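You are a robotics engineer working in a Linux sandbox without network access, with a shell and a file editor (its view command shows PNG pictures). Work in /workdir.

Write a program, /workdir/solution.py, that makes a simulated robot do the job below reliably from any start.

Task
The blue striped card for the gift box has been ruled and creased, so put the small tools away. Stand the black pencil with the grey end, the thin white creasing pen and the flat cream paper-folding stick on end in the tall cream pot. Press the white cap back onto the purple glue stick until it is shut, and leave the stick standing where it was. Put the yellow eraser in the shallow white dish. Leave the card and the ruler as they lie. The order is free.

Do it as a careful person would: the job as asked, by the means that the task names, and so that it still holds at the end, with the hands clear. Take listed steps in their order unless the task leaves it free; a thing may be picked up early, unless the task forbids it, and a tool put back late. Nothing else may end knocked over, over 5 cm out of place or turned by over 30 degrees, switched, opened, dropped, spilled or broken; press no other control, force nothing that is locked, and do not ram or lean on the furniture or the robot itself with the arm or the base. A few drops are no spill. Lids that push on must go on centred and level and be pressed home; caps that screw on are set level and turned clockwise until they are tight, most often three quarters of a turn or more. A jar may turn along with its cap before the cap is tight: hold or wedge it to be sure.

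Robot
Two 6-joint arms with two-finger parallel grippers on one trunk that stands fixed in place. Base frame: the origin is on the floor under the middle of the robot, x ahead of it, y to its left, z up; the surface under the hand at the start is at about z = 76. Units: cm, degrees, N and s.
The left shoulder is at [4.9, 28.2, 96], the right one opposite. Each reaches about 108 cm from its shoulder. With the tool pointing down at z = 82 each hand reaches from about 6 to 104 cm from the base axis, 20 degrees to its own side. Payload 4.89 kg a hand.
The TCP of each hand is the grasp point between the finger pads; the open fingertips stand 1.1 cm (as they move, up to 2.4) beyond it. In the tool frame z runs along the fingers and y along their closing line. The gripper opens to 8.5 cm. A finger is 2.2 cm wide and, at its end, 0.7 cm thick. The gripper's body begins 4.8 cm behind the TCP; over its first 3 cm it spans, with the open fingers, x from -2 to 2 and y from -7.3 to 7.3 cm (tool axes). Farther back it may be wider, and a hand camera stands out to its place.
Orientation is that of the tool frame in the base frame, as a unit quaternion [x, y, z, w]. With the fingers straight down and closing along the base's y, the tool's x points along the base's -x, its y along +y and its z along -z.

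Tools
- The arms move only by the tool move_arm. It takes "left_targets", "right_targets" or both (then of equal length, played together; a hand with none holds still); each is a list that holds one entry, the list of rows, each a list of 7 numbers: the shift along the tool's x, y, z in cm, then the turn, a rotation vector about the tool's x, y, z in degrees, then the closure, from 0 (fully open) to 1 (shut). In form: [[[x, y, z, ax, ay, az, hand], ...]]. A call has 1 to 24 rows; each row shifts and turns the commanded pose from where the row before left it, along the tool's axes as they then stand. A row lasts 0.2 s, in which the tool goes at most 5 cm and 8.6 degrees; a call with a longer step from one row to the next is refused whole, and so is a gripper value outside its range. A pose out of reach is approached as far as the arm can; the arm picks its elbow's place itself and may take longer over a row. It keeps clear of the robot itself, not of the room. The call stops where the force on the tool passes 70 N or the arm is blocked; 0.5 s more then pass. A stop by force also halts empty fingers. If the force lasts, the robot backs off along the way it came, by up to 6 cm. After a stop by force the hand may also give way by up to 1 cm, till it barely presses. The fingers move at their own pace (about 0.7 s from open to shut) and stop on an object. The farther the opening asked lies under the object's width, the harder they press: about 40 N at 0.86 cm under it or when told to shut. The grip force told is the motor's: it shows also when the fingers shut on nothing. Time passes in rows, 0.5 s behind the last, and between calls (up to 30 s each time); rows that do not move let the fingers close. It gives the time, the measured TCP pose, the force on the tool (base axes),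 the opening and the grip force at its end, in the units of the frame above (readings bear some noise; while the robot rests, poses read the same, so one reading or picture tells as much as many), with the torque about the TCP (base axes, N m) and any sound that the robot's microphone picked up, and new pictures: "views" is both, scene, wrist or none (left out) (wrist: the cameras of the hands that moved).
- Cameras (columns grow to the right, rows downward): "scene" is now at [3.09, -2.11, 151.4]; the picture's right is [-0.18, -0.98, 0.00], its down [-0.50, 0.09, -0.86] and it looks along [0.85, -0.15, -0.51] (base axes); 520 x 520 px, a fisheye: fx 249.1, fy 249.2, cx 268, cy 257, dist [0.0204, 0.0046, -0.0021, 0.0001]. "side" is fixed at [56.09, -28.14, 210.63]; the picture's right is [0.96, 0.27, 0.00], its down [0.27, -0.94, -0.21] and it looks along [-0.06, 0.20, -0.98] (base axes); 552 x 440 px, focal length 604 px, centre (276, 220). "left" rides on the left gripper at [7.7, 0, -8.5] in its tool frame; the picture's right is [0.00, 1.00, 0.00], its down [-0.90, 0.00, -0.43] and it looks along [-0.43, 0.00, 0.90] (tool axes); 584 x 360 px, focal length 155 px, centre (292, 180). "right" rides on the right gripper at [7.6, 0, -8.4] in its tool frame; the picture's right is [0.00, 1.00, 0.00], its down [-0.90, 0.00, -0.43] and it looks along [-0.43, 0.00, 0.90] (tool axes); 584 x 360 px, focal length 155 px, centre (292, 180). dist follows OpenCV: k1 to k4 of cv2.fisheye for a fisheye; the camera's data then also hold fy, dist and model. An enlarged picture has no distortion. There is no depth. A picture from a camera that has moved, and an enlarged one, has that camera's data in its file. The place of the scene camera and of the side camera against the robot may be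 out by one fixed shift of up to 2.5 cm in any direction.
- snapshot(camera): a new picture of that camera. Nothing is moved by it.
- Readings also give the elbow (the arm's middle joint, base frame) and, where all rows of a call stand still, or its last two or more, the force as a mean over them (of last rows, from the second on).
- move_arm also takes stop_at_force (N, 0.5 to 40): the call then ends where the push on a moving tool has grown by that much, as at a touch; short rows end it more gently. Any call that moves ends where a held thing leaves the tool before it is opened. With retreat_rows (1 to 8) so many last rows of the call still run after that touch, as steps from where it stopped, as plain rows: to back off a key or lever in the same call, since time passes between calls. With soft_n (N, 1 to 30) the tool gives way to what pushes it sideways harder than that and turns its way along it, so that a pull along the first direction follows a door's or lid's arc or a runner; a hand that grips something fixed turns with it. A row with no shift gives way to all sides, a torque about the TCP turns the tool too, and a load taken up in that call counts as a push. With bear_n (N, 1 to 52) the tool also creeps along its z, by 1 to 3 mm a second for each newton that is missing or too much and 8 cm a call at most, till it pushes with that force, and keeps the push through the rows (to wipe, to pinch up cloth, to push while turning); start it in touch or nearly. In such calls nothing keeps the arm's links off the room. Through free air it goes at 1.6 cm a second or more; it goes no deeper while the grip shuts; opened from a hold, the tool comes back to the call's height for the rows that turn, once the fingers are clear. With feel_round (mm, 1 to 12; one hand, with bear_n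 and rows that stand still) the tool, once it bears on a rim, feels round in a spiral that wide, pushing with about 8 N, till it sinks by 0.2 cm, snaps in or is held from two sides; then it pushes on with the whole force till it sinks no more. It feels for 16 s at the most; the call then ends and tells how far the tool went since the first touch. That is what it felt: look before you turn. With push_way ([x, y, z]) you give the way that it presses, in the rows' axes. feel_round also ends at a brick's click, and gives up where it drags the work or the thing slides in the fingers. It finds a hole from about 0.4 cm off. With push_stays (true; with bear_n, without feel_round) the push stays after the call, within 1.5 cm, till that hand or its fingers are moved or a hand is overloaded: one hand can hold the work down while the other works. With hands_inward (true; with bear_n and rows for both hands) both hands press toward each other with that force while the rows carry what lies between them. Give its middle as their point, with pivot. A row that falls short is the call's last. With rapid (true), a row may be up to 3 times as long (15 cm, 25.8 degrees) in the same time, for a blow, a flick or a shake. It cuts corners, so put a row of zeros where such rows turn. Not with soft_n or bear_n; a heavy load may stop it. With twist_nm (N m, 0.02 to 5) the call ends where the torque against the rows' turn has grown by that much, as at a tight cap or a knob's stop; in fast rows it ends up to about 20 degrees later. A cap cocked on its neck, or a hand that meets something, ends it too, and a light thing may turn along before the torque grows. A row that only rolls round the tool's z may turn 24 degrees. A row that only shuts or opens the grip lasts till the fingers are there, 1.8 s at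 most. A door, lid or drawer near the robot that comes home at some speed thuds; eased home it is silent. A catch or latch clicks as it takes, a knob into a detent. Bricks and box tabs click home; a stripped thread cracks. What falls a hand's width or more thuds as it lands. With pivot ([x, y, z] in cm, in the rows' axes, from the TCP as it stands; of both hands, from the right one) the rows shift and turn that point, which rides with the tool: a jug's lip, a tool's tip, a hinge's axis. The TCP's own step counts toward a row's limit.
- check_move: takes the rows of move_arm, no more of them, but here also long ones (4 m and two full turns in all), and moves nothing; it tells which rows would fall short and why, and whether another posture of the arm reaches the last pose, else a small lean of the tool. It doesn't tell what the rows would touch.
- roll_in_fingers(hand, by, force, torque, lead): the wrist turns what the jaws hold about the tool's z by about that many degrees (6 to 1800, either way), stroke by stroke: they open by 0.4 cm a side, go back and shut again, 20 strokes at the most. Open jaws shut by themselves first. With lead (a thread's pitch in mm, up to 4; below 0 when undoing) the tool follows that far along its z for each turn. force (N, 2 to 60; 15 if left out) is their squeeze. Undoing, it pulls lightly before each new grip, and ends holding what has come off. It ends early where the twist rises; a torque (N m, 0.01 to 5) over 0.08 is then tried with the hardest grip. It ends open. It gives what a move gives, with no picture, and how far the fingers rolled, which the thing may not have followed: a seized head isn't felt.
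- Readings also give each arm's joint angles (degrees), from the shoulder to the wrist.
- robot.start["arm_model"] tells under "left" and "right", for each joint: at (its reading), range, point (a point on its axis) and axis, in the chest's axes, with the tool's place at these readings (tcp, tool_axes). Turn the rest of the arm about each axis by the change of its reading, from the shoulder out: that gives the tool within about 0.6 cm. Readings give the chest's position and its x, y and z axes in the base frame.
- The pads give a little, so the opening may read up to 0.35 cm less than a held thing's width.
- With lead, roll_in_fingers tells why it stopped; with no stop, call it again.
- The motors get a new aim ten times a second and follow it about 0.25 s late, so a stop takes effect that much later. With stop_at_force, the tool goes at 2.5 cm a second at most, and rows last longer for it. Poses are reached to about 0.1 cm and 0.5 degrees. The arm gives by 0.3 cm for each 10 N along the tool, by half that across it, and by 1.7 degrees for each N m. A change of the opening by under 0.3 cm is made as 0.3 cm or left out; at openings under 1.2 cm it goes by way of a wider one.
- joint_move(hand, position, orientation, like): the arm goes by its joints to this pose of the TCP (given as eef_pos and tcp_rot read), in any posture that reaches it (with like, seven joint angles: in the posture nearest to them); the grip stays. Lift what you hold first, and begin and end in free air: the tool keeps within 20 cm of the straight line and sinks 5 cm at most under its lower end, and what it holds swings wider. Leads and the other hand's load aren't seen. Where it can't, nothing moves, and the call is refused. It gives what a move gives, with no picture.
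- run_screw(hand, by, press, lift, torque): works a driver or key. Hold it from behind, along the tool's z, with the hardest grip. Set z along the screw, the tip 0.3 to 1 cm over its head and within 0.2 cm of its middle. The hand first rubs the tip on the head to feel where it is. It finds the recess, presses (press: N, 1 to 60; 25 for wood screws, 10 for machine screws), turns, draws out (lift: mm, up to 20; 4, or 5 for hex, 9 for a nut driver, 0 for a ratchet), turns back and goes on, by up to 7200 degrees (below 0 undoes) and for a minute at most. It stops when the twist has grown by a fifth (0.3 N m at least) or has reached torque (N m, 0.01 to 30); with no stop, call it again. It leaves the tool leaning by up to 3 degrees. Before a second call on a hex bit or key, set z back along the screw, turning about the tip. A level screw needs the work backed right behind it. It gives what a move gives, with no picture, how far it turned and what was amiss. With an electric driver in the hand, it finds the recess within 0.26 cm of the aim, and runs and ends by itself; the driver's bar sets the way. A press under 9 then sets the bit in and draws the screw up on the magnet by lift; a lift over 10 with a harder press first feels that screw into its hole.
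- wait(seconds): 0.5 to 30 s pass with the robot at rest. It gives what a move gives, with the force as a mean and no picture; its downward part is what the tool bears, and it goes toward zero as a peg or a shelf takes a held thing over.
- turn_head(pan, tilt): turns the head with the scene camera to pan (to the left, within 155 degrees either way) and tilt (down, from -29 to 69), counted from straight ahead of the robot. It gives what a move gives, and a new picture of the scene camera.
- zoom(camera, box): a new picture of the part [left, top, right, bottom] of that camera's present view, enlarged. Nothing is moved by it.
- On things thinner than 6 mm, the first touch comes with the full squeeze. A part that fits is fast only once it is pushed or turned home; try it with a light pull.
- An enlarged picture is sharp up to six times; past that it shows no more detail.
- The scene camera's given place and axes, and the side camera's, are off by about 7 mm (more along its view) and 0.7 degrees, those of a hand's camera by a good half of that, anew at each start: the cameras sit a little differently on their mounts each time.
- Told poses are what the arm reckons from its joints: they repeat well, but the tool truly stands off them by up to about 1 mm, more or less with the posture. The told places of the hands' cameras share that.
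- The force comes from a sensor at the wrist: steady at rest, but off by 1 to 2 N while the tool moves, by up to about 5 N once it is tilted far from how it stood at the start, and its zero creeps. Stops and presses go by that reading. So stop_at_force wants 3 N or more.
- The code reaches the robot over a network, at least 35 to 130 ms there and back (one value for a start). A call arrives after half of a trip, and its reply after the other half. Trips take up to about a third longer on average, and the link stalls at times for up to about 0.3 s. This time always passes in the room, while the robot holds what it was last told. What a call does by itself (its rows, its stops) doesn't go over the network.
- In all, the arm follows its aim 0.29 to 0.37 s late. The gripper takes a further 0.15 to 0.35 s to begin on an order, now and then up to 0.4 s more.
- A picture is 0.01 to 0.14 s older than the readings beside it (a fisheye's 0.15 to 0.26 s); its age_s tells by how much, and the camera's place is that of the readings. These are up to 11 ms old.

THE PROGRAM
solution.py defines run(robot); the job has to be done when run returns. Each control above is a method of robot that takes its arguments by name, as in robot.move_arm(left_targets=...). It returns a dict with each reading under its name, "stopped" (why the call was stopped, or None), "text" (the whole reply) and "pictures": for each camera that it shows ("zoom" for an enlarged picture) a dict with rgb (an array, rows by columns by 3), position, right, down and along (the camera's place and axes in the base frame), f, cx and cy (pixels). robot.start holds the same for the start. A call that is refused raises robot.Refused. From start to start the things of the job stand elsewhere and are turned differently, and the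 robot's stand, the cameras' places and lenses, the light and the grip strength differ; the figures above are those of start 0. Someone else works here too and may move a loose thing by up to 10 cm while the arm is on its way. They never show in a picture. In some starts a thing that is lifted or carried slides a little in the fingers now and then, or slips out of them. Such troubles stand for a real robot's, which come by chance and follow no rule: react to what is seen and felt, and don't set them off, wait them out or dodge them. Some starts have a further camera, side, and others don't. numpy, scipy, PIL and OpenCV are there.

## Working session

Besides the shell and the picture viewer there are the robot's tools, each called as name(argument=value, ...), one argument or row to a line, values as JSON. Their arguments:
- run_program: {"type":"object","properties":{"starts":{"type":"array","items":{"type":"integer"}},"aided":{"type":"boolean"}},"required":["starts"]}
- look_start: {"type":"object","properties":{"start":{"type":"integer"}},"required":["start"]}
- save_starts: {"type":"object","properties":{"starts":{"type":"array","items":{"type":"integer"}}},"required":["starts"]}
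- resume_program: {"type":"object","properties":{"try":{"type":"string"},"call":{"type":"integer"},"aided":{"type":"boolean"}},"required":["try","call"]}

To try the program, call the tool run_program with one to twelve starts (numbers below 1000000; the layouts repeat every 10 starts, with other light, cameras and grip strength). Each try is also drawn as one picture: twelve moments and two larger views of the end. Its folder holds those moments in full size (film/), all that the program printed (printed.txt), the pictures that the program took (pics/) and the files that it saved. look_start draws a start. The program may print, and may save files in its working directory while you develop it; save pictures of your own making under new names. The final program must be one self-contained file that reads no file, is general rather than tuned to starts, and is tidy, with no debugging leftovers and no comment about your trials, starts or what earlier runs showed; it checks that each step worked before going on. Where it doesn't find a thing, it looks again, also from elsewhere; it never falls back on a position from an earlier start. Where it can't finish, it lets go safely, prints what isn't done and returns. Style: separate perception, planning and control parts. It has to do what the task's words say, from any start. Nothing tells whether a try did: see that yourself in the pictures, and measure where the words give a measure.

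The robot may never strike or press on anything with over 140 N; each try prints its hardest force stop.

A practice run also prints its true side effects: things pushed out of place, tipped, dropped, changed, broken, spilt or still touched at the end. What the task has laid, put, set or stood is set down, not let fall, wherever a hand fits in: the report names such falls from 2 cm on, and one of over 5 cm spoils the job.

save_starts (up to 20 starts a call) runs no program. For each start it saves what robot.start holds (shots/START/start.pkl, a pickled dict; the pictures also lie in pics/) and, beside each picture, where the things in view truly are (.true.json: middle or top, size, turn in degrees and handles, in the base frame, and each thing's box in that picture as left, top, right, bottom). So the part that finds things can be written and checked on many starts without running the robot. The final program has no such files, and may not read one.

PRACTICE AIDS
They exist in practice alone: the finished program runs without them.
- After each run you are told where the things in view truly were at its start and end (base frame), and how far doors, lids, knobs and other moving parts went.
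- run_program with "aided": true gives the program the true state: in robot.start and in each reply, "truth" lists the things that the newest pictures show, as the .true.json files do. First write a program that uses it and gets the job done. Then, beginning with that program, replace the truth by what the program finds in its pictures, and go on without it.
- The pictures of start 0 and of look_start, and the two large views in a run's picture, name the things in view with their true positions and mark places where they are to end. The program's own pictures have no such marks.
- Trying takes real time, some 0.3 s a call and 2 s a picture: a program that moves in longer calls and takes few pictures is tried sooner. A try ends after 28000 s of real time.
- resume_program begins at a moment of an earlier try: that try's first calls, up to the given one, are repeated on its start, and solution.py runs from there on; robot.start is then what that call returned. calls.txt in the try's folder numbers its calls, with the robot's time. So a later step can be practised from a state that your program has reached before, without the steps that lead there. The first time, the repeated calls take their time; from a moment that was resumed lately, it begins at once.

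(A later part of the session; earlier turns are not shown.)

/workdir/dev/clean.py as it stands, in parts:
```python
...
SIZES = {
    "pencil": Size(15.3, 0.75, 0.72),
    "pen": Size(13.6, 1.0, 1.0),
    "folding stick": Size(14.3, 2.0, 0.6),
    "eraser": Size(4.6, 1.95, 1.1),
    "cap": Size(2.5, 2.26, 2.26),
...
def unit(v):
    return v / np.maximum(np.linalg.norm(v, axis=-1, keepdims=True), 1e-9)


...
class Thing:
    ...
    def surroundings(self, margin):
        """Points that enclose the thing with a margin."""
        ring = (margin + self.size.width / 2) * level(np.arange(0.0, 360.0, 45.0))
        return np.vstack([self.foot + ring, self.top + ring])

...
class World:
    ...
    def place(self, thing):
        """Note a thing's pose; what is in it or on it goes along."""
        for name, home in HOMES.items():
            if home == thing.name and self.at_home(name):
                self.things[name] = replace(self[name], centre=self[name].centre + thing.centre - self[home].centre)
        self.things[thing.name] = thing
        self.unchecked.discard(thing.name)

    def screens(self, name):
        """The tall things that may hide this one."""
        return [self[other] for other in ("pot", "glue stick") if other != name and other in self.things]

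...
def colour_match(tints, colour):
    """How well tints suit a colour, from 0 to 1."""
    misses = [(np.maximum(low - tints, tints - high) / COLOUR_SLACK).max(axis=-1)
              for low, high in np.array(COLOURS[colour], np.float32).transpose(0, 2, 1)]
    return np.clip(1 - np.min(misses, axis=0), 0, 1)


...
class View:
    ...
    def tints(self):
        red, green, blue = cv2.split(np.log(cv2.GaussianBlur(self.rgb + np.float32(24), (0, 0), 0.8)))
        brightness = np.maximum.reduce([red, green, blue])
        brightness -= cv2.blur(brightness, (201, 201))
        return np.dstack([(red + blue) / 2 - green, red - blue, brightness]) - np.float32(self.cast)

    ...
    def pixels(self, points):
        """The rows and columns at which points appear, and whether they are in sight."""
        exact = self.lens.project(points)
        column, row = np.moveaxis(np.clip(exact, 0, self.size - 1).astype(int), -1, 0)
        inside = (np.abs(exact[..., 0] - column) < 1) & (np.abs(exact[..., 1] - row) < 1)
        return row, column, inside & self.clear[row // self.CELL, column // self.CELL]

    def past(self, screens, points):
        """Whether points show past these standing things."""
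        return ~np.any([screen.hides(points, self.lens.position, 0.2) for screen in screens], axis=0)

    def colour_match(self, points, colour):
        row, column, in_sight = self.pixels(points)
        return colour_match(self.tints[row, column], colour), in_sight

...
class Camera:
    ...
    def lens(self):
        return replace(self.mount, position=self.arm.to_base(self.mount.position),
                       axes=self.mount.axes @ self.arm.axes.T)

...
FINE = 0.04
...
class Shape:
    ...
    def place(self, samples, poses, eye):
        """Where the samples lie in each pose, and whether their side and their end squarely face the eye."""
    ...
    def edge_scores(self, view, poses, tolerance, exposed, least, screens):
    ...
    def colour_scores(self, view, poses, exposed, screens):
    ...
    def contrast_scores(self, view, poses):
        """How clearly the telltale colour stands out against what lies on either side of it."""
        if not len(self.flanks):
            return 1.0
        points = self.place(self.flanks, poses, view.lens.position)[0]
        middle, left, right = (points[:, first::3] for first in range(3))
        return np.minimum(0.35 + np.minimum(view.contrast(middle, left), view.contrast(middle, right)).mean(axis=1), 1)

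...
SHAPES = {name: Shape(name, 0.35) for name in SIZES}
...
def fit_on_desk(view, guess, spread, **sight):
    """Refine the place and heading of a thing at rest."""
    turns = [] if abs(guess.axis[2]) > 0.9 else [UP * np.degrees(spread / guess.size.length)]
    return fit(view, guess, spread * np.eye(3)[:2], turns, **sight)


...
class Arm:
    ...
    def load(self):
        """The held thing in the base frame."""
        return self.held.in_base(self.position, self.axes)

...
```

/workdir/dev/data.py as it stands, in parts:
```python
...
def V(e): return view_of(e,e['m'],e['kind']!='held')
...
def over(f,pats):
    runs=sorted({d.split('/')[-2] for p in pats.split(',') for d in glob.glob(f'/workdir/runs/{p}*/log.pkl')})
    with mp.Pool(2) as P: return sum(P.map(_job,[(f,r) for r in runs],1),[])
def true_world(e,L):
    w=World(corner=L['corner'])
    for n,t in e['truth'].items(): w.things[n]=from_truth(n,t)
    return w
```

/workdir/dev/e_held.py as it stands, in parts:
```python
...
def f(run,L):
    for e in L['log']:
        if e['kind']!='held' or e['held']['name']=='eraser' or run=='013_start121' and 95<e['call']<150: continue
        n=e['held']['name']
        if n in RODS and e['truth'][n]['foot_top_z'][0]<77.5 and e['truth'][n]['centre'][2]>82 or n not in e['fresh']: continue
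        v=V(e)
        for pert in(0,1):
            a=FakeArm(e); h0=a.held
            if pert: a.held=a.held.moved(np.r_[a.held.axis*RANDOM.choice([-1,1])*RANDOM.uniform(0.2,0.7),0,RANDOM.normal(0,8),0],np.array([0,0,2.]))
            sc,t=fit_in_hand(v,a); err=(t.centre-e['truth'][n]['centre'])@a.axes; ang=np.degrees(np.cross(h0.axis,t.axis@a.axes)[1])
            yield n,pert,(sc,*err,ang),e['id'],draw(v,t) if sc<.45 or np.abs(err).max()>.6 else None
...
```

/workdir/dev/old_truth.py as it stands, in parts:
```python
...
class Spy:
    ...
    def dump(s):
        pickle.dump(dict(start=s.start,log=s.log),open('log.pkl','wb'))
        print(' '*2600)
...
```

View /workdir/dev/a.png

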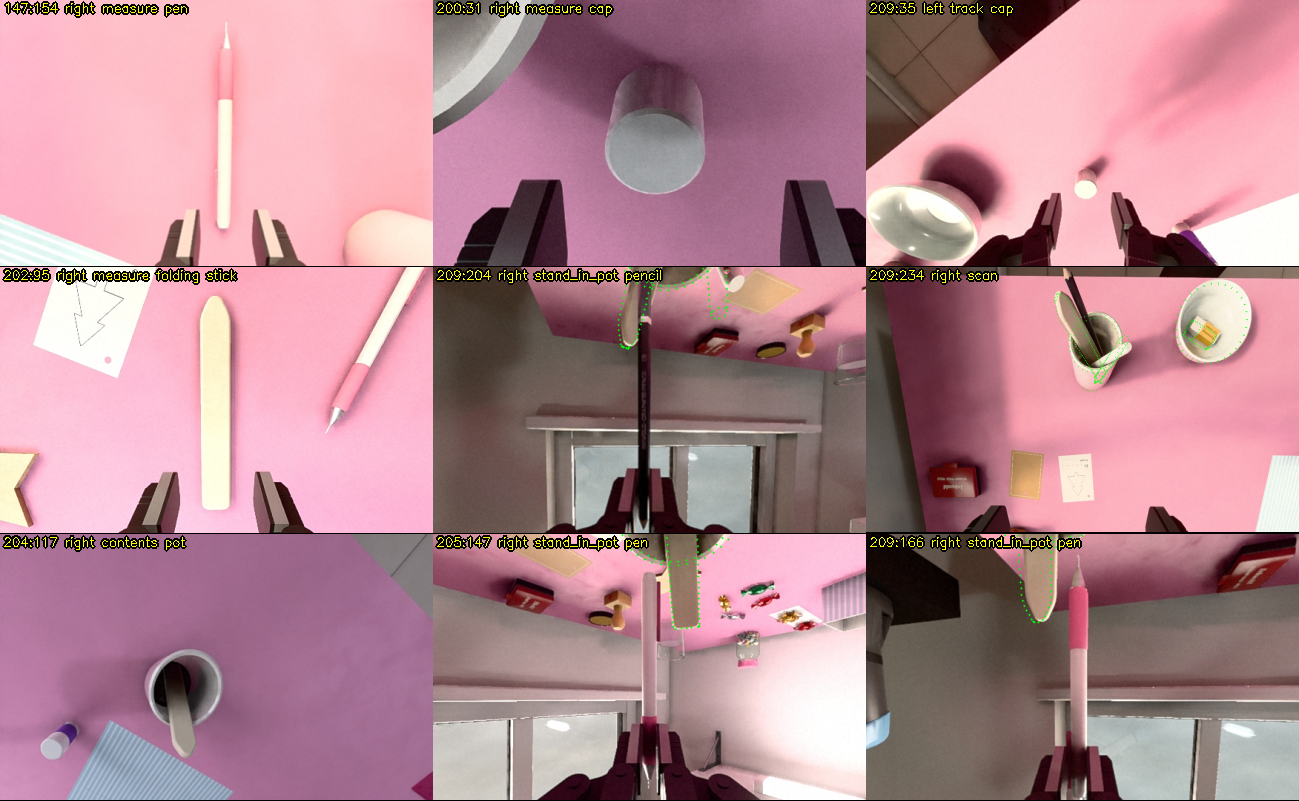

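```bash
cd /workdir/dev && export OMP_NUM_THREADS=1 OPENBLAS_NUM_THREADS=1 && cat > fac.py <<'EOF'
# factors of the true things in all desk views -> fac.pkl (with raw colours of the samples)
from data import *
def f(run,L):
    seen=set(); ex=lambda p:True; S0=[e for e in L['log'] if e['kind']=='survey'][:2]
    for e in L['log']:
        if e['kind'] not in('measure','track') and not any(e is s for s in S0): continue
        key=(e['tag'],*e['tool'][0].round().astype(int)//4)
        if key in seen: continue
        seen.add(key); v=None; w=true_world(e,L)
        for n in (SIZES if e['kind']=='survey' else [e['tag'][1]]):
            if n not in w.things or e['held'] and e['held']['name']==n: continue
            t=w[n]; T=e['truth'][n]
            if T['foot_top_z'][0]>76.15 or n=='cap' and T['tilt']>10: continue
            v=v or V(e); P=np.linspace(t.foot,t.top,9)
            if unit(v.lens.position-t.centre)[2]<.42 or not (v.pixels(P)[2]&v.past(w.screens(n),P)).all(): continue
            m=fit_on_desk(v,t,0.4); t=m.thing; S=SHAPES[n]; cols={}
            for col,sm in S.patches.items():
                pts,a,b=S.place(sm,t[None],v.lens.position); s=np.where(sm[:,4],b,a)
                if s.any(): rc=v.pixels(pts[s])[:2]; cols[col]=(colour_match(v.tints[rc],col).mean() if 0 else v.colour_match(pts[s],col)[0].mean(),np.median(v.tints[rc],0),np.median(v.rgb[rc],0))
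            rc=v.pixels(t.surroundings(1.2))[:2]
            yield dict(id=e['id'],side=e['side'],kind=e['kind'],n=n,score=m.score,edge=S.edge_scores(v,t[None],FINE,ex,0.6,())[0],colour=S.colour_scores(v,t[None],ex,())[0],contrast=np.mean(S.contrast_scores(v,t[None])),cols=cols,cast=v.cast,around=np.median(v.rgb[rc],0),err=np.linalg.norm(t.centre-T['centre']))
R=over(f,sys.argv[1]); pickle.dump(R,open('fac.pkl','wb'))
for k in('survey','track','measure'):
    for n in SIZES:
        r=[x for x in R if x['kind']==k and x['n']==n]
        if r: print(k,n,len(r),*[f"{q} {np.percentile([x[q] for x in r],(0,5,50))}" for q in('score','edge','colour')],f"con {min(x['contrast'] for x in r):.2f}")
EOF
time python fac.py 014,015,016,019; python - <<'EOF'
import pickle,numpy as np
np.set_printoptions(precision=2,suppress=True,linewidth=250)
R=pickle.load(open('fac.pkl','rb')); seen=set()
for x in sorted(R,key=lambda x:x['colour']*x['contrast']):
    k=(x['id'].split(':')[0],x['side'],x['n'])
    if k in seen or x['n'] in('pot','dish','glue stick'): continue
    seen.add(k)
    if len(seen)>14: break
    print(x['id'][1:],x['kind'][:2],x['n'],f"e{x['edge']:.2f} c{x['colour']:.2f} k{x['contrast']:.2f} cast",x['cast'][:2],'bg',x['around'].astype(int),*[f"{c[:6]} {m:.2f} {t} {r.astype(int)}" for c,(m,t,r) in x['cols'].items() if m<.75])
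EOF
```

```text
survey pencil 66 score [0.59 0.63 0.78] edge [0.63 0.71 0.83] colour [0.84 0.85 0.95] con 1.00
survey pen 62 score [0.28 0.42 0.64] edge [0.48 0.54 0.71] colour [0.61 0.72 0.95] con 0.95
survey folding stick 66 score [0.31 0.55 0.68] edge [0.55 0.62 0.72] colour [0.43 0.76 0.98] con 1.00
survey eraser 62 score [0.37 0.47 0.66] edge [0.57 0.6  0.68] colour [0.64 0.78 0.98] con 1.00
survey cap 58 score [0.25 0.6  0.76] edge [0.57 0.65 0.76] colour [0.44 0.83 1.  ] con 1.00
survey glue stick 66 score [0.22 0.56 0.74] edge [0.64 0.66 0.76] colour [0.29 0.84 0.97] con 1.00
survey pot 66 score [0.21 0.57 0.83] edge [0.56 0.59 0.86] colour [0.28 0.93 0.99] con 1.00
survey dish 66 score [0.63 0.64 0.74] edge [0.68 0.69 0.75] colour [0.81 0.9  0.99] con 1.00
track pencil 73 score [0.57 0.69 0.82] edge [0.72 0.75 0.85] colour [0.72 0.85 0.97] con 1.00
track pen 79 score [0.35 0.44 0.78] edge [0.6  0.65 0.79] colour [0.61 0.76 0.99] con 0.65
track folding stick 71 score [0.59 0.81 0.89] edge [0.81 0.83 0.91] colour [0.65 0.94 0.99] con 1.00
track eraser 75 score [0.68 0.7  0.76] edge [0.69 0.72 0.77] colour [0.93 0.95 0.99] con 1.00
track cap 67 score [0.29 0.48 0.73] edge [0.42 0.65 0.75] colour [0.45 0.74 0.97] con 1.00
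track glue stick 198 score [0.16 0.48 0.71] edge [0.53 0.65 0.75] colour [0.23 0.69 0.96] con 1.00
track pot 158 score [0.29 0.51 0.78] edge [0.55 0.59 0.82] colour [0.5  0.7  0.96] con 1.00
track dish 105 score [0.21 0.45 0.65] edge [0.35 0.58 0.74] colour [0.51 0.72 0.91] con 1.00
measure pencil 37 score [0.63 0.64 0.84] edge [0.69 0.75 0.89] colour [0.72 0.81 0.94] con 1.00
measure pen 34 score [0.35 0.47 0.88] edge [0.69 0.74 0.88] colour [0.69 0.82 1.  ] con 0.65
measure folding stick 36 score [0.53 0.64 0.8 ] edge [0.71 0.78 0.82] colour [0.66 0.74 0.99] con 1.00
measure eraser 33 score [0.72 0.75 0.81] edge [0.75 0.76 0.82] colour [0.94 0.96 0.99] con 1.00
measure cap 33 score [0.24 0.56 0.82] edge [0.54 0.78 0.84] colour [0.44 0.7  1.  ] con 1.00
measure glue stick 35 score [0.73 0.76 0.88] edge [0.84 0.86 0.9 ] colour [0.83 0.87 0.98] con 1.00
measure pot 72 score [0.47 0.56 0.78] edge [0.71 0.75 0.87] colour [0.6  0.73 0.88] con 1.00
measure dish 2 score [0.75 0.75 0.75] edge [0.91 0.92 0.92] colour [0.81 0.81 0.81] con 1.00
19_201:16 su folding stick e0.74 c0.43 k1.00 cast [-0.01  0.02] bg [255 204 231] cream 0.36 [-0.01  0.06  0.01] [254 254 236]
19_209:34 me cap e0.54 c0.44 k1.00 cast [-0.03  0.01] bg [254 187 194] mirror 0.15 [ 0.23  0.34 -0.02] [212 142 143]
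19_147:154 me pen e0.78 c0.69 k0.65 cast [-0.01  0.07] bg [254 189 198] rose 0.30 [0.21 0.24 0.  ] [255 172 180]
19_147:16 su pen e0.48 c0.61 k0.95 cast [-0.03  0.04] bg [255 203 208] rose 0.24 [ 0.2   0.26 -0.  ] [253 174 181]
19_209:145 tr pen e0.61 c0.61 k0.96 cast [-0.02  0.03] bg [253 204 221] rose 0.25 [0.2  0.18 0.  ] [254 185 202]
19_209:146 tr pen e0.63 c0.62 k0.95 cast [-0.03  0.01] bg [254 206 214] rose 0.23 [0.19 0.21 0.01] [253 187 196]
19_200:31 me cap e0.76 c0.64 k1.00 cast [ 0.   -0.07] bg [150  98 124] mirror 0.40 [ 0.24  0.24 -0.24] [95 61 74]
19_209:16 su eraser e0.57 c0.64 k1.00 cast [-0.03  0.01] bg [254 194 197] yellow 0.56 [-0.01  0.42 -0.2 ] [200 163 121] mirror 0.67 [ 0.05  0.16 -0.08] [227 205 191]
19_147:16 su folding stick e0.64 c0.65 k1.00 cast [-0.03  0.04] bg [254 199 202] cream 0.61 [-0.02  0.1   0.  ] [254 252 220]
15_125:97 tr folding stick e0.91 c0.65 k1.00 cast [0.   0.13] bg [255 181 198] cream 0.61 [-0.06  0.11  0.02] [254 238 195]
19_202:95 me folding stick e0.81 c0.66 k1.00 cast [-0.    0.06] bg [254 184 200] cream 0.62 [-0.05  0.13  0.02] [253 243 204]
14_122:20 su pen e0.73 c0.67 k1.00 cast [-0.01  0.08] bg [254 177 191] rose 0.29 [0.18 0.17 0.02] [255 183 193]
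16_130:16 su pen e0.54 c0.69 k1.00 cast [ 0.01 -0.04] bg [208 135 172] white 0.52 [0.08 0.09 0.02] [208 164 187]
16_130:31 tr cap e0.69 c0.69 k1.00 cast [ 0.01 -0.13] bg [172 116 160] mirror 0.47 [ 0.22  0.18 -0.15] [100  70  95]
real	1m4.164s
user	1m58.220s
sys	0m4.106s
```

```bash
cd /workdir/dev && wc -l parts/* && cat parts/0_head.py parts/1_things.py parts/2a_camera.py
```

```text
   21 parts/0_head.py
  294 parts/1_things.py
  192 parts/2a_camera.py
  316 parts/2b_shapes.py
  187 parts/2c_eyes.py
  304 parts/3_planning.py
  132 parts/4_control.py
  343 parts/5_job.py
 1789 total
"""Put the small craft tools away and shut the glue stick.

Perception finds the things in the hand cameras' pictures by their colours and
fits their shapes to the edges. Planning picks an arm, grasps and paths that
stay in reach and clear of everything. Control moves the arms, and the job runs
the steps, checking each one and trying again where it did not work.

Units are cm, degrees and N. A hand pose is (x, y, z, yaw, pitch): the fingers
close along a level line, and at pitch 0 they point straight down.
"""
import itertools
from collections import Counter, defaultdict, namedtuple
from contextlib import suppress
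from dataclasses import dataclass, field, replace
from functools import cached_property, partial

import cv2
import numpy as np
from scipy.spatial import cKDTree
from scipy.spatial.transform import Rotation

# ----------------------------------------------------------------------------
# Things and frames
# ----------------------------------------------------------------------------

UP = np.array([0.0, 0.0, 1.0])
CLOSING = np.array([0.0, 1.0, 0.0])
DESK = 76.0
FINGERTIP = 2.44
FINGER_HALF_WIDTH = 1.1
FULL_GAP = 8.5
EMPTY_GAP = 0.3
LINK_RADIUS = 6.0
FAR_CORNER = np.array([104.0, 60.0])

Size = namedtuple("Size", "length width thickness")
SIZES = {
    "pencil": Size(15.3, 0.75, 0.72),
    "pen": Size(13.6, 1.0, 1.0),
    "folding stick": Size(14.3, 2.0, 0.6),
    "eraser": Size(4.6, 1.95, 1.1),
    "cap": Size(2.5, 2.26, 2.26),
    "glue stick": Size(7.4, 2.1, 2.1),
    "pot": Size(9.0, 6.4, 6.4),
    "dish": Size(3.7, 10.4, 10.4),
}
RODS = ("folding stick", "pen", "pencil")
STANDING = ("pot", "dish", "glue stick")
HOMES = {"cap": "glue stick", "eraser": "dish", **dict.fromkeys(RODS, "pot")}
POT_BORE = 2.7
POT_FLOOR = 0.45
DISH_FLOOR = 0.6
CAP_BORE = 0.9
NECK_RADIUS = 0.87
CAP_TRAVEL = 1.6


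class Setback(Exception):
    """A step did not work out and has to be begun anew."""


def unit(v):
    return v / np.maximum(np.linalg.norm(v, axis=-1, keepdims=True), 1e-9)


def wrap(angle):
    return (angle + 180.0) % 360.0 - 180.0


def grid(*values):
    """All combinations of these values, as rows."""
    return np.stack(np.meshgrid(*values, indexing="ij"), axis=-1).reshape(-1, len(values)).astype(float)


def level(yaw):
    """The level unit vector (or vectors) with this heading."""
    yaw = np.radians(yaw)
    return np.stack([np.cos(yaw), np.sin(yaw), np.zeros_like(yaw)], axis=-1)


def heading(v):
    return np.degrees(np.arctan2(v[..., 1], v[..., 0]))


def tool_axes(yaw, pitch):
    """The matrix (or matrices) whose columns are the tool's x, y and z."""
    yaw, pitch = np.broadcast_arrays(np.asarray(yaw, float), np.radians(pitch))
    ahead, sin, cos = level(yaw), np.sin(pitch)[..., None], np.cos(pitch)[..., None]
    return np.stack([sin * UP - cos * ahead, level(yaw + 90.0), -sin * ahead - cos * UP], axis=-1)


def pose_with(tool_point, place, yaw, pitch):
    """The hand pose that brings a point of the tool frame to a place."""
    return np.r_[place - tool_axes(yaw, pitch) @ tool_point, yaw, pitch]


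def shifted(pose, shift):
    return pose + np.r_[shift, 0.0, 0.0]


def at_height(pose, z):
    return shifted(pose, (z - pose[2]) * UP)


def carried(poses, points):
    """Points of the tool frame at each of the poses."""
    return poses[:, None, :3] + np.einsum("nij,kj->nki", tool_axes(poses[:, 3], poses[:, 4]), points[:, :3])


def finger_spheres(gap):
    """Spheres (x, y, z, radius) in the tool frame that cover both fingers."""
    half = gap / 2
    finger = [(x, half + 0.37, 2.05, 0.4) for x in (-0.7, 0.0, 0.7)]
    finger += [(x, half + 0.68, z, 0.72) for x in (-0.45, 0.45) for z in (1.1, 0.1, -0.9)]
    finger += [(0, half + 1.7, -2.9, 1.7), (0, 0.55 * half + 3.0, -5.2, 1.8), (0, 4.9, -7.4, 2.0),
               (0, 1.5, -7.0, 2.3), (0, 2.0, -9.0, 2.3)]
    return np.vstack([finger, np.array(finger) * [1, -1, 1, 1]])


def hand_spheres(gap):
    """Spheres in the tool frame that cover the gripper and its camera."""
    body = [(0, 0, z, 4.3) for z in (-12.5, -16.5, -20.5)]
    body += [(-4.3, 0, -9.9, 2.1), (-4.3, 0, -11.5, 2.1), (7.95, 0, -10.2, 2.4), (5.0, 0, -11.8, 1.3)]
    return np.vstack([finger_spheres(gap), body])


class Kinematics:
    """Closed-form joint angles of one arm in its elbow-up posture."""

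    def __init__(self, model, chest):
        points, axes = np.array(model["point"]) + chest, np.array(model["axis"])
        normal = axes[1]
        spans = np.diff(points, axis=0)
        spans = np.linalg.norm(spans - np.outer(spans @ normal, normal), axis=1)
        self.base = points[0]
        self.upper_arm, self.forearm = spans[2], spans[3]
        self.wrist = abs((points[6] - points[5]) @ axes[5])
        self.offset = (points[6] - points[0]) @ normal
        self.hand = abs((np.array(model["tcp"]) + chest - points[5]) @ axes[6])
        self.sense = np.sign(axes[0][2])
        self.limits = np.delete(np.array(model["range"]), 2, axis=0)

    def solve(self, poses):
        """Joint angles, the angle left to the nearest limit, and points along the arm's links."""
        axes = tool_axes(poses[:, 3], poses[:, 4])
        x, z = axes[..., 0], axes[..., 2]
        hub = poses[:, :3] - self.hand * z - self.base
        sine = self.offset / np.maximum(np.hypot(hub[:, 0], hub[:, 1]), abs(self.offset))
        swing = heading(hub) - np.degrees(np.arcsin(sine))
        out, normal = level(swing), level(swing + 90.0)
        link = unit(np.cross(z, normal))
        knuckle = hub - self.wrist * link
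        wrist = knuckle - self.offset * normal
        reach = np.linalg.norm(wrist, axis=1)
        bend = np.arccos(np.clip((reach ** 2 - self.upper_arm ** 2 - self.forearm ** 2)
                                 / (2 * self.upper_arm * self.forearm), -1, 1))
        lean = (np.arctan2(np.sum(wrist * out, 1), wrist[:, 2])
                - np.arctan2(self.forearm * np.sin(bend), self.upper_arm + self.forearm * np.cos(bend)))
        flex = lean + bend + np.arctan2(link[:, 2], np.sum(link * out, 1))
        sideways = np.degrees(np.arcsin(np.sum(z * normal, 1)))
        roll = np.arctan2(np.sum(np.cross(x, link) * z, 1), -np.sum(link * x, 1))
        joints = np.c_[self.sense * swing, np.degrees(np.c_[lean, bend, flex]),
                       90.0 - self.sense * sideways, self.sense * np.degrees(roll)]
        slack = np.c_[joints - self.limits[:, 0], self.limits[:, 1] - joints,
                      75.0 - np.abs(sideways), joints[:, 2] - 12.0, 50.0 - 90.0 * np.abs(sine)].min(axis=1)
        elbow = self.upper_arm * (np.sin(lean)[:, None] * out + np.cos(lean)[:, None] * UP)
        links = [hub, knuckle, (knuckle + wrist) / 2]
        links += [wrist + share * (elbow - wrist) for share in np.linspace(0, 1, 7)]
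        return joints, slack, np.stack(links, axis=1) + self.base

    def spheres(self, pose, margin):
        """Spheres round the hand and the arm in one pose."""
        hand, links = hand_spheres(FULL_GAP / 2), self.solve(pose[None])[2][0]
        return np.vstack([np.c_[carried(pose[None], hand)[0], hand[:, 3] + margin],
                          np.c_[links, np.full(len(links), LINK_RADIUS + margin)]])


@dataclass(frozen=True, eq=False)
class Thing:
    """A thing's middle, the direction of its length (to its point or top) and of its width.

    With rows of these in place of single vectors it stands for many poses of the thing.
    """
    name: str
    centre: np.ndarray
    axis: np.ndarray
    across: np.ndarray

    @classmethod
    def along(cls, name, centre, axis):
        """The thing with its width level."""
        return cls(name, np.asarray(centre, float), axis, level(heading(axis) + 90.0))

    def __getitem__(self, rows):
        return Thing(self.name, self.centre[rows], self.axis[rows], self.across[rows])

    @property
    def size(self):
        return SIZES[self.name]

    @property
    def foot(self):
        return self.centre - self.axis * self.size.length / 2

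    @property
    def top(self):
        return self.centre + self.axis * self.size.length / 2

    @property
    def upright(self):
        return self.axis[2] > 0.9

    def extent(self, direction):
        """How far the thing reaches along a direction."""
        along, across, through = np.abs([self.axis, self.across, np.cross(self.axis, self.across)] @ direction)
        return along * self.size.length + np.hypot(across * self.size.width, through * self.size.thickness)

    def distance(self, other):
        """How far the ends lie from those of another pose of this thing."""
        return np.linalg.norm([self.foot - other.foot, self.top - other.top], axis=-1).max(axis=0)

    def moved(self, moves, pivot=None):
        """The thing shifted by a move's first three numbers and turned by its rotation vector."""
        pivot = self.centre if pivot is None else pivot
        turn = Rotation.from_rotvec(moves[..., 3:], degrees=True).as_matrix()
        return Thing(self.name, pivot + moves[..., :3] + turn @ (self.centre - pivot),
                     turn @ self.axis, turn @ self.across)

    def in_tool(self, origin, axes):
        return Thing(self.name, (self.centre - origin) @ axes, self.axis @ axes, self.across @ axes)

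    def in_base(self, origin, axes):
        return Thing(self.name, origin + axes @ self.centre, axes @ self.axis, axes @ self.across)

    def surroundings(self, margin):
        """Points that enclose the thing with a margin."""
        ring = (margin + self.size.width / 2) * level(np.arange(0.0, 360.0, 45.0))
        return np.vstack([self.foot + ring, self.top + ring])

    def hides(self, points, eye, margin=0.0):
        """Whether this standing thing is in the way from the points to an eye."""
        depth, to_eye = self.top[2] - points[..., 2], eye - points
        offset, run = (self.centre - points)[..., :2], to_eye[..., :2] / np.maximum(to_eye[..., 2:], 0.1)
        rise = np.clip((offset * run).sum(axis=-1) / ((run * run).sum(axis=-1) + 1e-9), 0, np.maximum(depth, 0))
        return (depth > 0) & (np.linalg.norm(offset - rise[..., None] * run, axis=-1) < self.size.width / 2 + margin)

    def spheres(self):
        """Spheres that fill a slim thing."""
        length, width, thickness = self.size
        if self.name in ("cap", "glue stick"):
            length += 0.4 * thickness
        steps = np.linspace(-0.5, 0.5, int(1.5 * length / thickness)) * (length - thickness)
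        lanes = np.linspace(-0.5, 0.5, 3) * (width - thickness) if width > 1.5 * thickness else [0.0]
        return np.array([[*(self.centre + step * self.axis + lane * self.across), thickness / 2]
                         for step in steps for lane in lanes])


@dataclass
class World:
    """What is known of the desk: its near right corner, the job's things, and points that other things may fill.

    A thing is unchecked from when a hand lets go of it until it is seen again.
    """
    corner: np.ndarray = field(default_factory=lambda: FAR_CORNER * [0, -1])
    things: dict = field(default_factory=dict)
    unchecked: set = field(default_factory=set)
    clutter: np.ndarray = field(default_factory=lambda: np.zeros((0, 3)))

    def __getitem__(self, name):
        if name not in self.things:
            raise Setback(f"the {name} has not been found")
        return self.things[name]

    def missing(self):
        return [name for name in (*STANDING, *HOMES) if name not in self.things]

    def at_home(self, name):
        """Whether a thing is in or on the thing that it belongs to."""
        if name not in self.things or HOMES.get(name) not in self.things:
            return False
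        thing, home = self[name], self[HOMES[name]]
        aside, height = np.linalg.norm((thing.centre - home.centre)[:2]), thing.centre[2] - DESK
        if name == "eraser":
            return aside < 3.5
        return aside < home.size.width / 2 and height > 5.0 and abs(thing.axis[2]) > 0.8

    def cap_depth(self):
        """How far the cap has gone down over the glue stick."""
        return self["glue stick"].top[2] - self["cap"].foot[2] if self.at_home("cap") else 0.0

    def done(self, name):
        there = self.cap_depth() > CAP_TRAVEL - 0.25 if name == "cap" else self.at_home(name)
        return there and name not in self.unchecked

    def place(self, thing):
        """Note a thing's pose; what is in it or on it goes along."""
        for name, home in HOMES.items():
            if home == thing.name and self.at_home(name):
                self.things[name] = replace(self[name], centre=self[name].centre + thing.centre - self[home].centre)
        self.things[thing.name] = thing
        self.unchecked.discard(thing.name)

    def screens(self, name):
        """The tall things that may hide this one."""
        return [self[other] for other in ("pot", "glue stick") if other != name and other in self.things]

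    def resting_spots(self, low, high, spacing, name=None):
        """A grid of the points between two corners on which a thing can rest."""
        low, high = np.maximum(low[:2], self.corner + 1.0), np.minimum(high[:2], FAR_CORNER)
        spots = grid(np.arange(low[0], high[0], spacing), np.arange(low[1], high[1], spacing), [DESK])
        if "dish" in self.things and name in HOMES:
            spots[np.linalg.norm(spots - self["dish"].foot, axis=1) < 3.5, 2] += DISH_FLOOR
        return spots


# ----------------------------------------------------------------------------
# Perception: cameras and pictures
# ----------------------------------------------------------------------------

MAX_ZOOM = 6.0
TILE_OVERLAP = 0.1
EDGE_DIRECTIONS = 8

# A colour is one or more ranges of pinkness, of warmth and of brightness against the surroundings.
LIT = (-0.8, 3.0)
COLOURS = {
    "white": [((-0.04, 0.06), (-0.02, 0.15), LIT)],
    "bright white": [((-0.04, 0.07), (-0.02, 0.15), (-0.2, 3.0))],
    "cream": [((-0.04, 0.09), (0.12, 0.3), LIT)],
    "mirrored white": [((-0.02, 0.19), (0.02, 0.25), LIT)],
    "desk-lit white": [((0.07, 0.3), (0.1, 0.42), (-3.0, 3.0))],
    "shaded white": [((-0.11, 0.04), (0.02, 0.6), (-3.0, 0.0))],
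    "shaded cream": [((0.0, 0.16), (0.26, 0.6), (-3.0, -0.1))],
    "yellow": [((-2.0, 0.02), (0.38, 4.0), LIT)],
    "purple": [((0.28, 2.0), (-1.0, 0.0), (-1.2, 3.0))],
    "rose": [((0.26, 0.7), (0.25, 0.52), LIT)],
    "grey": [((-0.05, 0.13), (-0.35, 0.07), (-3.0, 0.15))],
    "black": [((-0.05, 0.22), (-0.42, 0.13), (-3.0, -0.4)), ((-0.05, 0.5), (-0.2, 0.35), (-3.0, -0.85))],
    "desk": [((0.16, 0.33), (0.14, 0.3), LIT)],
    "card": [((-0.05, 0.01), (-0.17, -0.04), LIT)],
}
COLOURS["bare"] = COLOURS["desk"] + COLOURS["card"]
COLOURS["any white"] = COLOURS["white"] + COLOURS["shaded white"]
COLOURS["side-lit white"] = COLOURS["bright white"] + COLOURS["desk-lit white"]
COLOURS["hollow"] = COLOURS["shaded white"] + COLOURS["shaded cream"]
COLOUR_SLACK = np.array([0.06, 0.07, 0.25], np.float32)
CLEAR_CONTRAST = np.array([0.09, 0.09, 0.3], np.float32)


def colour_match(tints, colour):
    """How well tints suit a colour, from 0 to 1."""
    misses = [(np.maximum(low - tints, tints - high) / COLOUR_SLACK).max(axis=-1)
              for low, high in np.array(COLOURS[colour], np.float32).transpose(0, 2, 1)]
    return np.clip(1 - np.min(misses, axis=0), 0, 1)


@dataclass(frozen=True)
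class Pinhole:
    """A camera's place, its axes as rows (right, down, along), focal length and picture centre."""
    position: np.ndarray
    axes: np.ndarray
    focal: float
    centre: np.ndarray

    @classmethod
    def of(cls, picture):
        axes = np.array([picture["right"], picture["down"], picture["along"]], float)
        return cls(np.array(picture["position"], float), axes, picture["f"], np.array([picture["cx"], picture["cy"]]))

    def project(self, points):
        local = (points - self.position) @ self.axes.T
        return self.centre + self.focal * local[..., :2] / np.maximum(local[..., 2:], 0.1)

    def rays(self, pixels):
        return unit((pixels - self.centre) / self.focal @ self.axes[:2] + self.axes[2])

    def pixels_per_cm(self, points):
        return self.focal / np.maximum((points - self.position) @ self.axes[2], 1.0)

    def doubt(self, point):
        """How far off a thing on the desk may seem from here."""
        offset = self.position - point
        return 0.15 + 0.014 * (offset @ offset) / max(offset[2], 3.0)


class View:
    """A picture with its camera's lens and colour cast, and the spheres of the robot that hide a part of it."""
    CELL = 4

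    def __init__(self, rgb, lens, cast, blockers):
        self.rgb, self.lens, self.cast = rgb, lens, cast
        self.size = np.array(rgb.shape[1::-1])
        rays = lens.rays(np.dstack(np.meshgrid(*(np.arange(0, side, self.CELL) for side in self.size))))
        self.clear = np.ones(rays.shape[:2], bool)
        for *centre, radius in blockers:
            offset = centre - lens.position
            self.clear &= rays @ offset < np.sqrt(max(offset @ offset - radius ** 2, 0))

    @cached_property
    def tints(self):
        red, green, blue = cv2.split(np.log(cv2.GaussianBlur(self.rgb + np.float32(24), (0, 0), 0.8)))
        brightness = np.maximum.reduce([red, green, blue])
        brightness -= cv2.blur(brightness, (201, 201))
        return np.dstack([(red + blue) / 2 - green, red - blue, brightness]) - np.float32(self.cast)

    @cached_property
    def edge_distances(self):
        """For each direction, how far each pixel lies from an edge that runs that way."""
        dx, dy = (cv2.Sobel(cv2.GaussianBlur(self.rgb, (0, 0), 1.2), cv2.CV_16S, *way) for way in ((1, 0), (0, 1)))
        edges = cv2.Canny(dx, dy, 18, 30, L2gradient=True) > 0
        doubled_angle = np.angle(-((dx[edges] + 1j * dy[edges]) ** 2).sum(axis=1))
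        distances = []
        for direction in np.linspace(0, 2 * np.pi, EDGE_DIRECTIONS, endpoint=False):
            empty = np.ones(edges.shape, np.uint8)
            empty[edges] = np.cos(doubled_angle - direction) < 0.75
            distances.append(cv2.distanceTransform(empty, cv2.DIST_L2, 3))
        return np.minimum(distances, 1e3)

    def pixels(self, points):
        """The rows and columns at which points appear, and whether they are in sight."""
        exact = self.lens.project(points)
        column, row = np.moveaxis(np.clip(exact, 0, self.size - 1).astype(int), -1, 0)
        inside = (np.abs(exact[..., 0] - column) < 1) & (np.abs(exact[..., 1] - row) < 1)
        return row, column, inside & self.clear[row // self.CELL, column // self.CELL]

    def past(self, screens, points):
        """Whether points show past these standing things."""
        return ~np.any([screen.hides(points, self.lens.position, 0.2) for screen in screens], axis=0)

    def colour_match(self, points, colour):
        row, column, in_sight = self.pixels(points)
        return colour_match(self.tints[row, column], colour), in_sight

    def contrast(self, points, others):
        """How clearly the points differ in colour from the others, from 0 to 1."""
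        here, there = (self.tints[self.pixels(places)[:2]] for places in (points, others))
        return np.minimum(np.linalg.norm((here - there) / CLEAR_CONTRAST, axis=-1), 1.0)

    def edge_match(self, points, onward, tolerance):
        """How near the points lie to edges that run toward the onward points, from 0 to 1."""
        row, column, in_sight = self.pixels(points)
        run = self.lens.project(onward) - self.lens.project(points)
        direction = np.round(heading(run) * EDGE_DIRECTIONS / 180).astype(int) % EDGE_DIRECTIONS
        allowed = np.hypot(1.3, tolerance * self.lens.pixels_per_cm(points))
        return 1 / (1 + (self.edge_distances[direction, row, column] / allowed) ** 2), in_sight


class Camera:
    """A hand camera. It takes enlarged pictures of a part of the room and joins them."""

    def __init__(self, robot, arm, other_arm):
        self.robot, self.arm, self.other_arm = robot, arm, other_arm
        picture = robot.start["pictures"][arm.side]
        lens = Pinhole.of(picture)
        self.size = np.array(picture["rgb"].shape[1::-1])
        self.mount = replace(lens, position=(lens.position - arm.position) @ arm.axes, axes=lens.axes @ arm.axes)
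        self.correction, self.cast = np.zeros(3), np.zeros(3)

    @property
    def lens(self):
        return replace(self.mount, position=self.arm.to_base(self.mount.position),
                       axes=self.mount.axes @ self.arm.axes.T)

    def faces(self, point):
        """Whether the camera looks down on a point."""
        pixel = self.lens.project(point)
        return bool(np.all((pixel > 0) & (pixel < self.size))) and unit(self.lens.position - point)[2] > 0.42

    def blockers(self):
        """Spheres round the fingers, their load and the other arm."""
        spheres = finger_spheres(self.arm.gap)
        if self.arm.held is not None:
            spheres = np.vstack([spheres, self.arm.held.spheres() + [0, 0, 0, 0.3]])
        return np.vstack([np.c_[self.arm.to_base(spheres[:, :3]), spheres[:, 3]],
                          self.other_arm.kinematics.spheres(self.other_arm.pose, 0.5)])

    def look(self, points, tiles=(1, 1), past_hand=True):
        """A view of these points, joined from so many pictures across and down."""
        pixels = np.clip(self.lens.project(points), 0, self.size)
        low, high = pixels.min(axis=0), pixels.max(axis=0)
        cover = 1 + (np.array(tiles) - 1) * (1 - TILE_OVERLAP)
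        tile = self.size * max(((high - low) / (cover * self.size)).max(), 1 / MAX_ZOOM)
        extent = np.minimum(tile * cover, self.size)
        low = np.clip((low + high - extent) / 2, 0, self.size - extent)
        corners = itertools.product(*map(np.linspace, low, low + extent - tile, tiles))
        pictures = [self.robot.zoom(camera=self.arm.side, box=[int(v) for v in (*corner, *(corner + tile))])
                    ["pictures"]["zoom"] for corner in corners]
        lens = Pinhole.of(pictures[0])
        lens = replace(lens, position=lens.position + self.arm.axes @ self.correction)
        rgb = pictures[0]["rgb"] if len(pictures) == 1 else join_pictures(pictures)
        return View(rgb, lens, self.cast, self.blockers() if past_hand else ())


def join_pictures(pictures):
    """Blend overlapping pictures into the first one's pixel grid."""
    first = Pinhole.of(pictures[0])
    height, width = pictures[0]["rgb"].shape[:2]
    weight = (np.outer(np.bartlett(height), np.bartlett(width)) + 1e-4)[..., None]
    scales = [first.focal / picture["f"] for picture in pictures]
    warps = [np.c_[scale * np.eye(2), first.centre - scale * Pinhole.of(picture).centre]
             for scale, picture in zip(scales, pictures)]
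    size = tuple(int(v) for v in warps[-1] @ [width - 8, height - 8, 1])
    total = sum(cv2.warpAffine(np.dstack([picture["rgb"] * weight, weight]).astype(np.float32), warp, size)
                for picture, warp in zip(pictures, warps))
    return (total[..., :3] / np.maximum(total[..., 3:], 1e-6)).round().astype(np.uint8)
```

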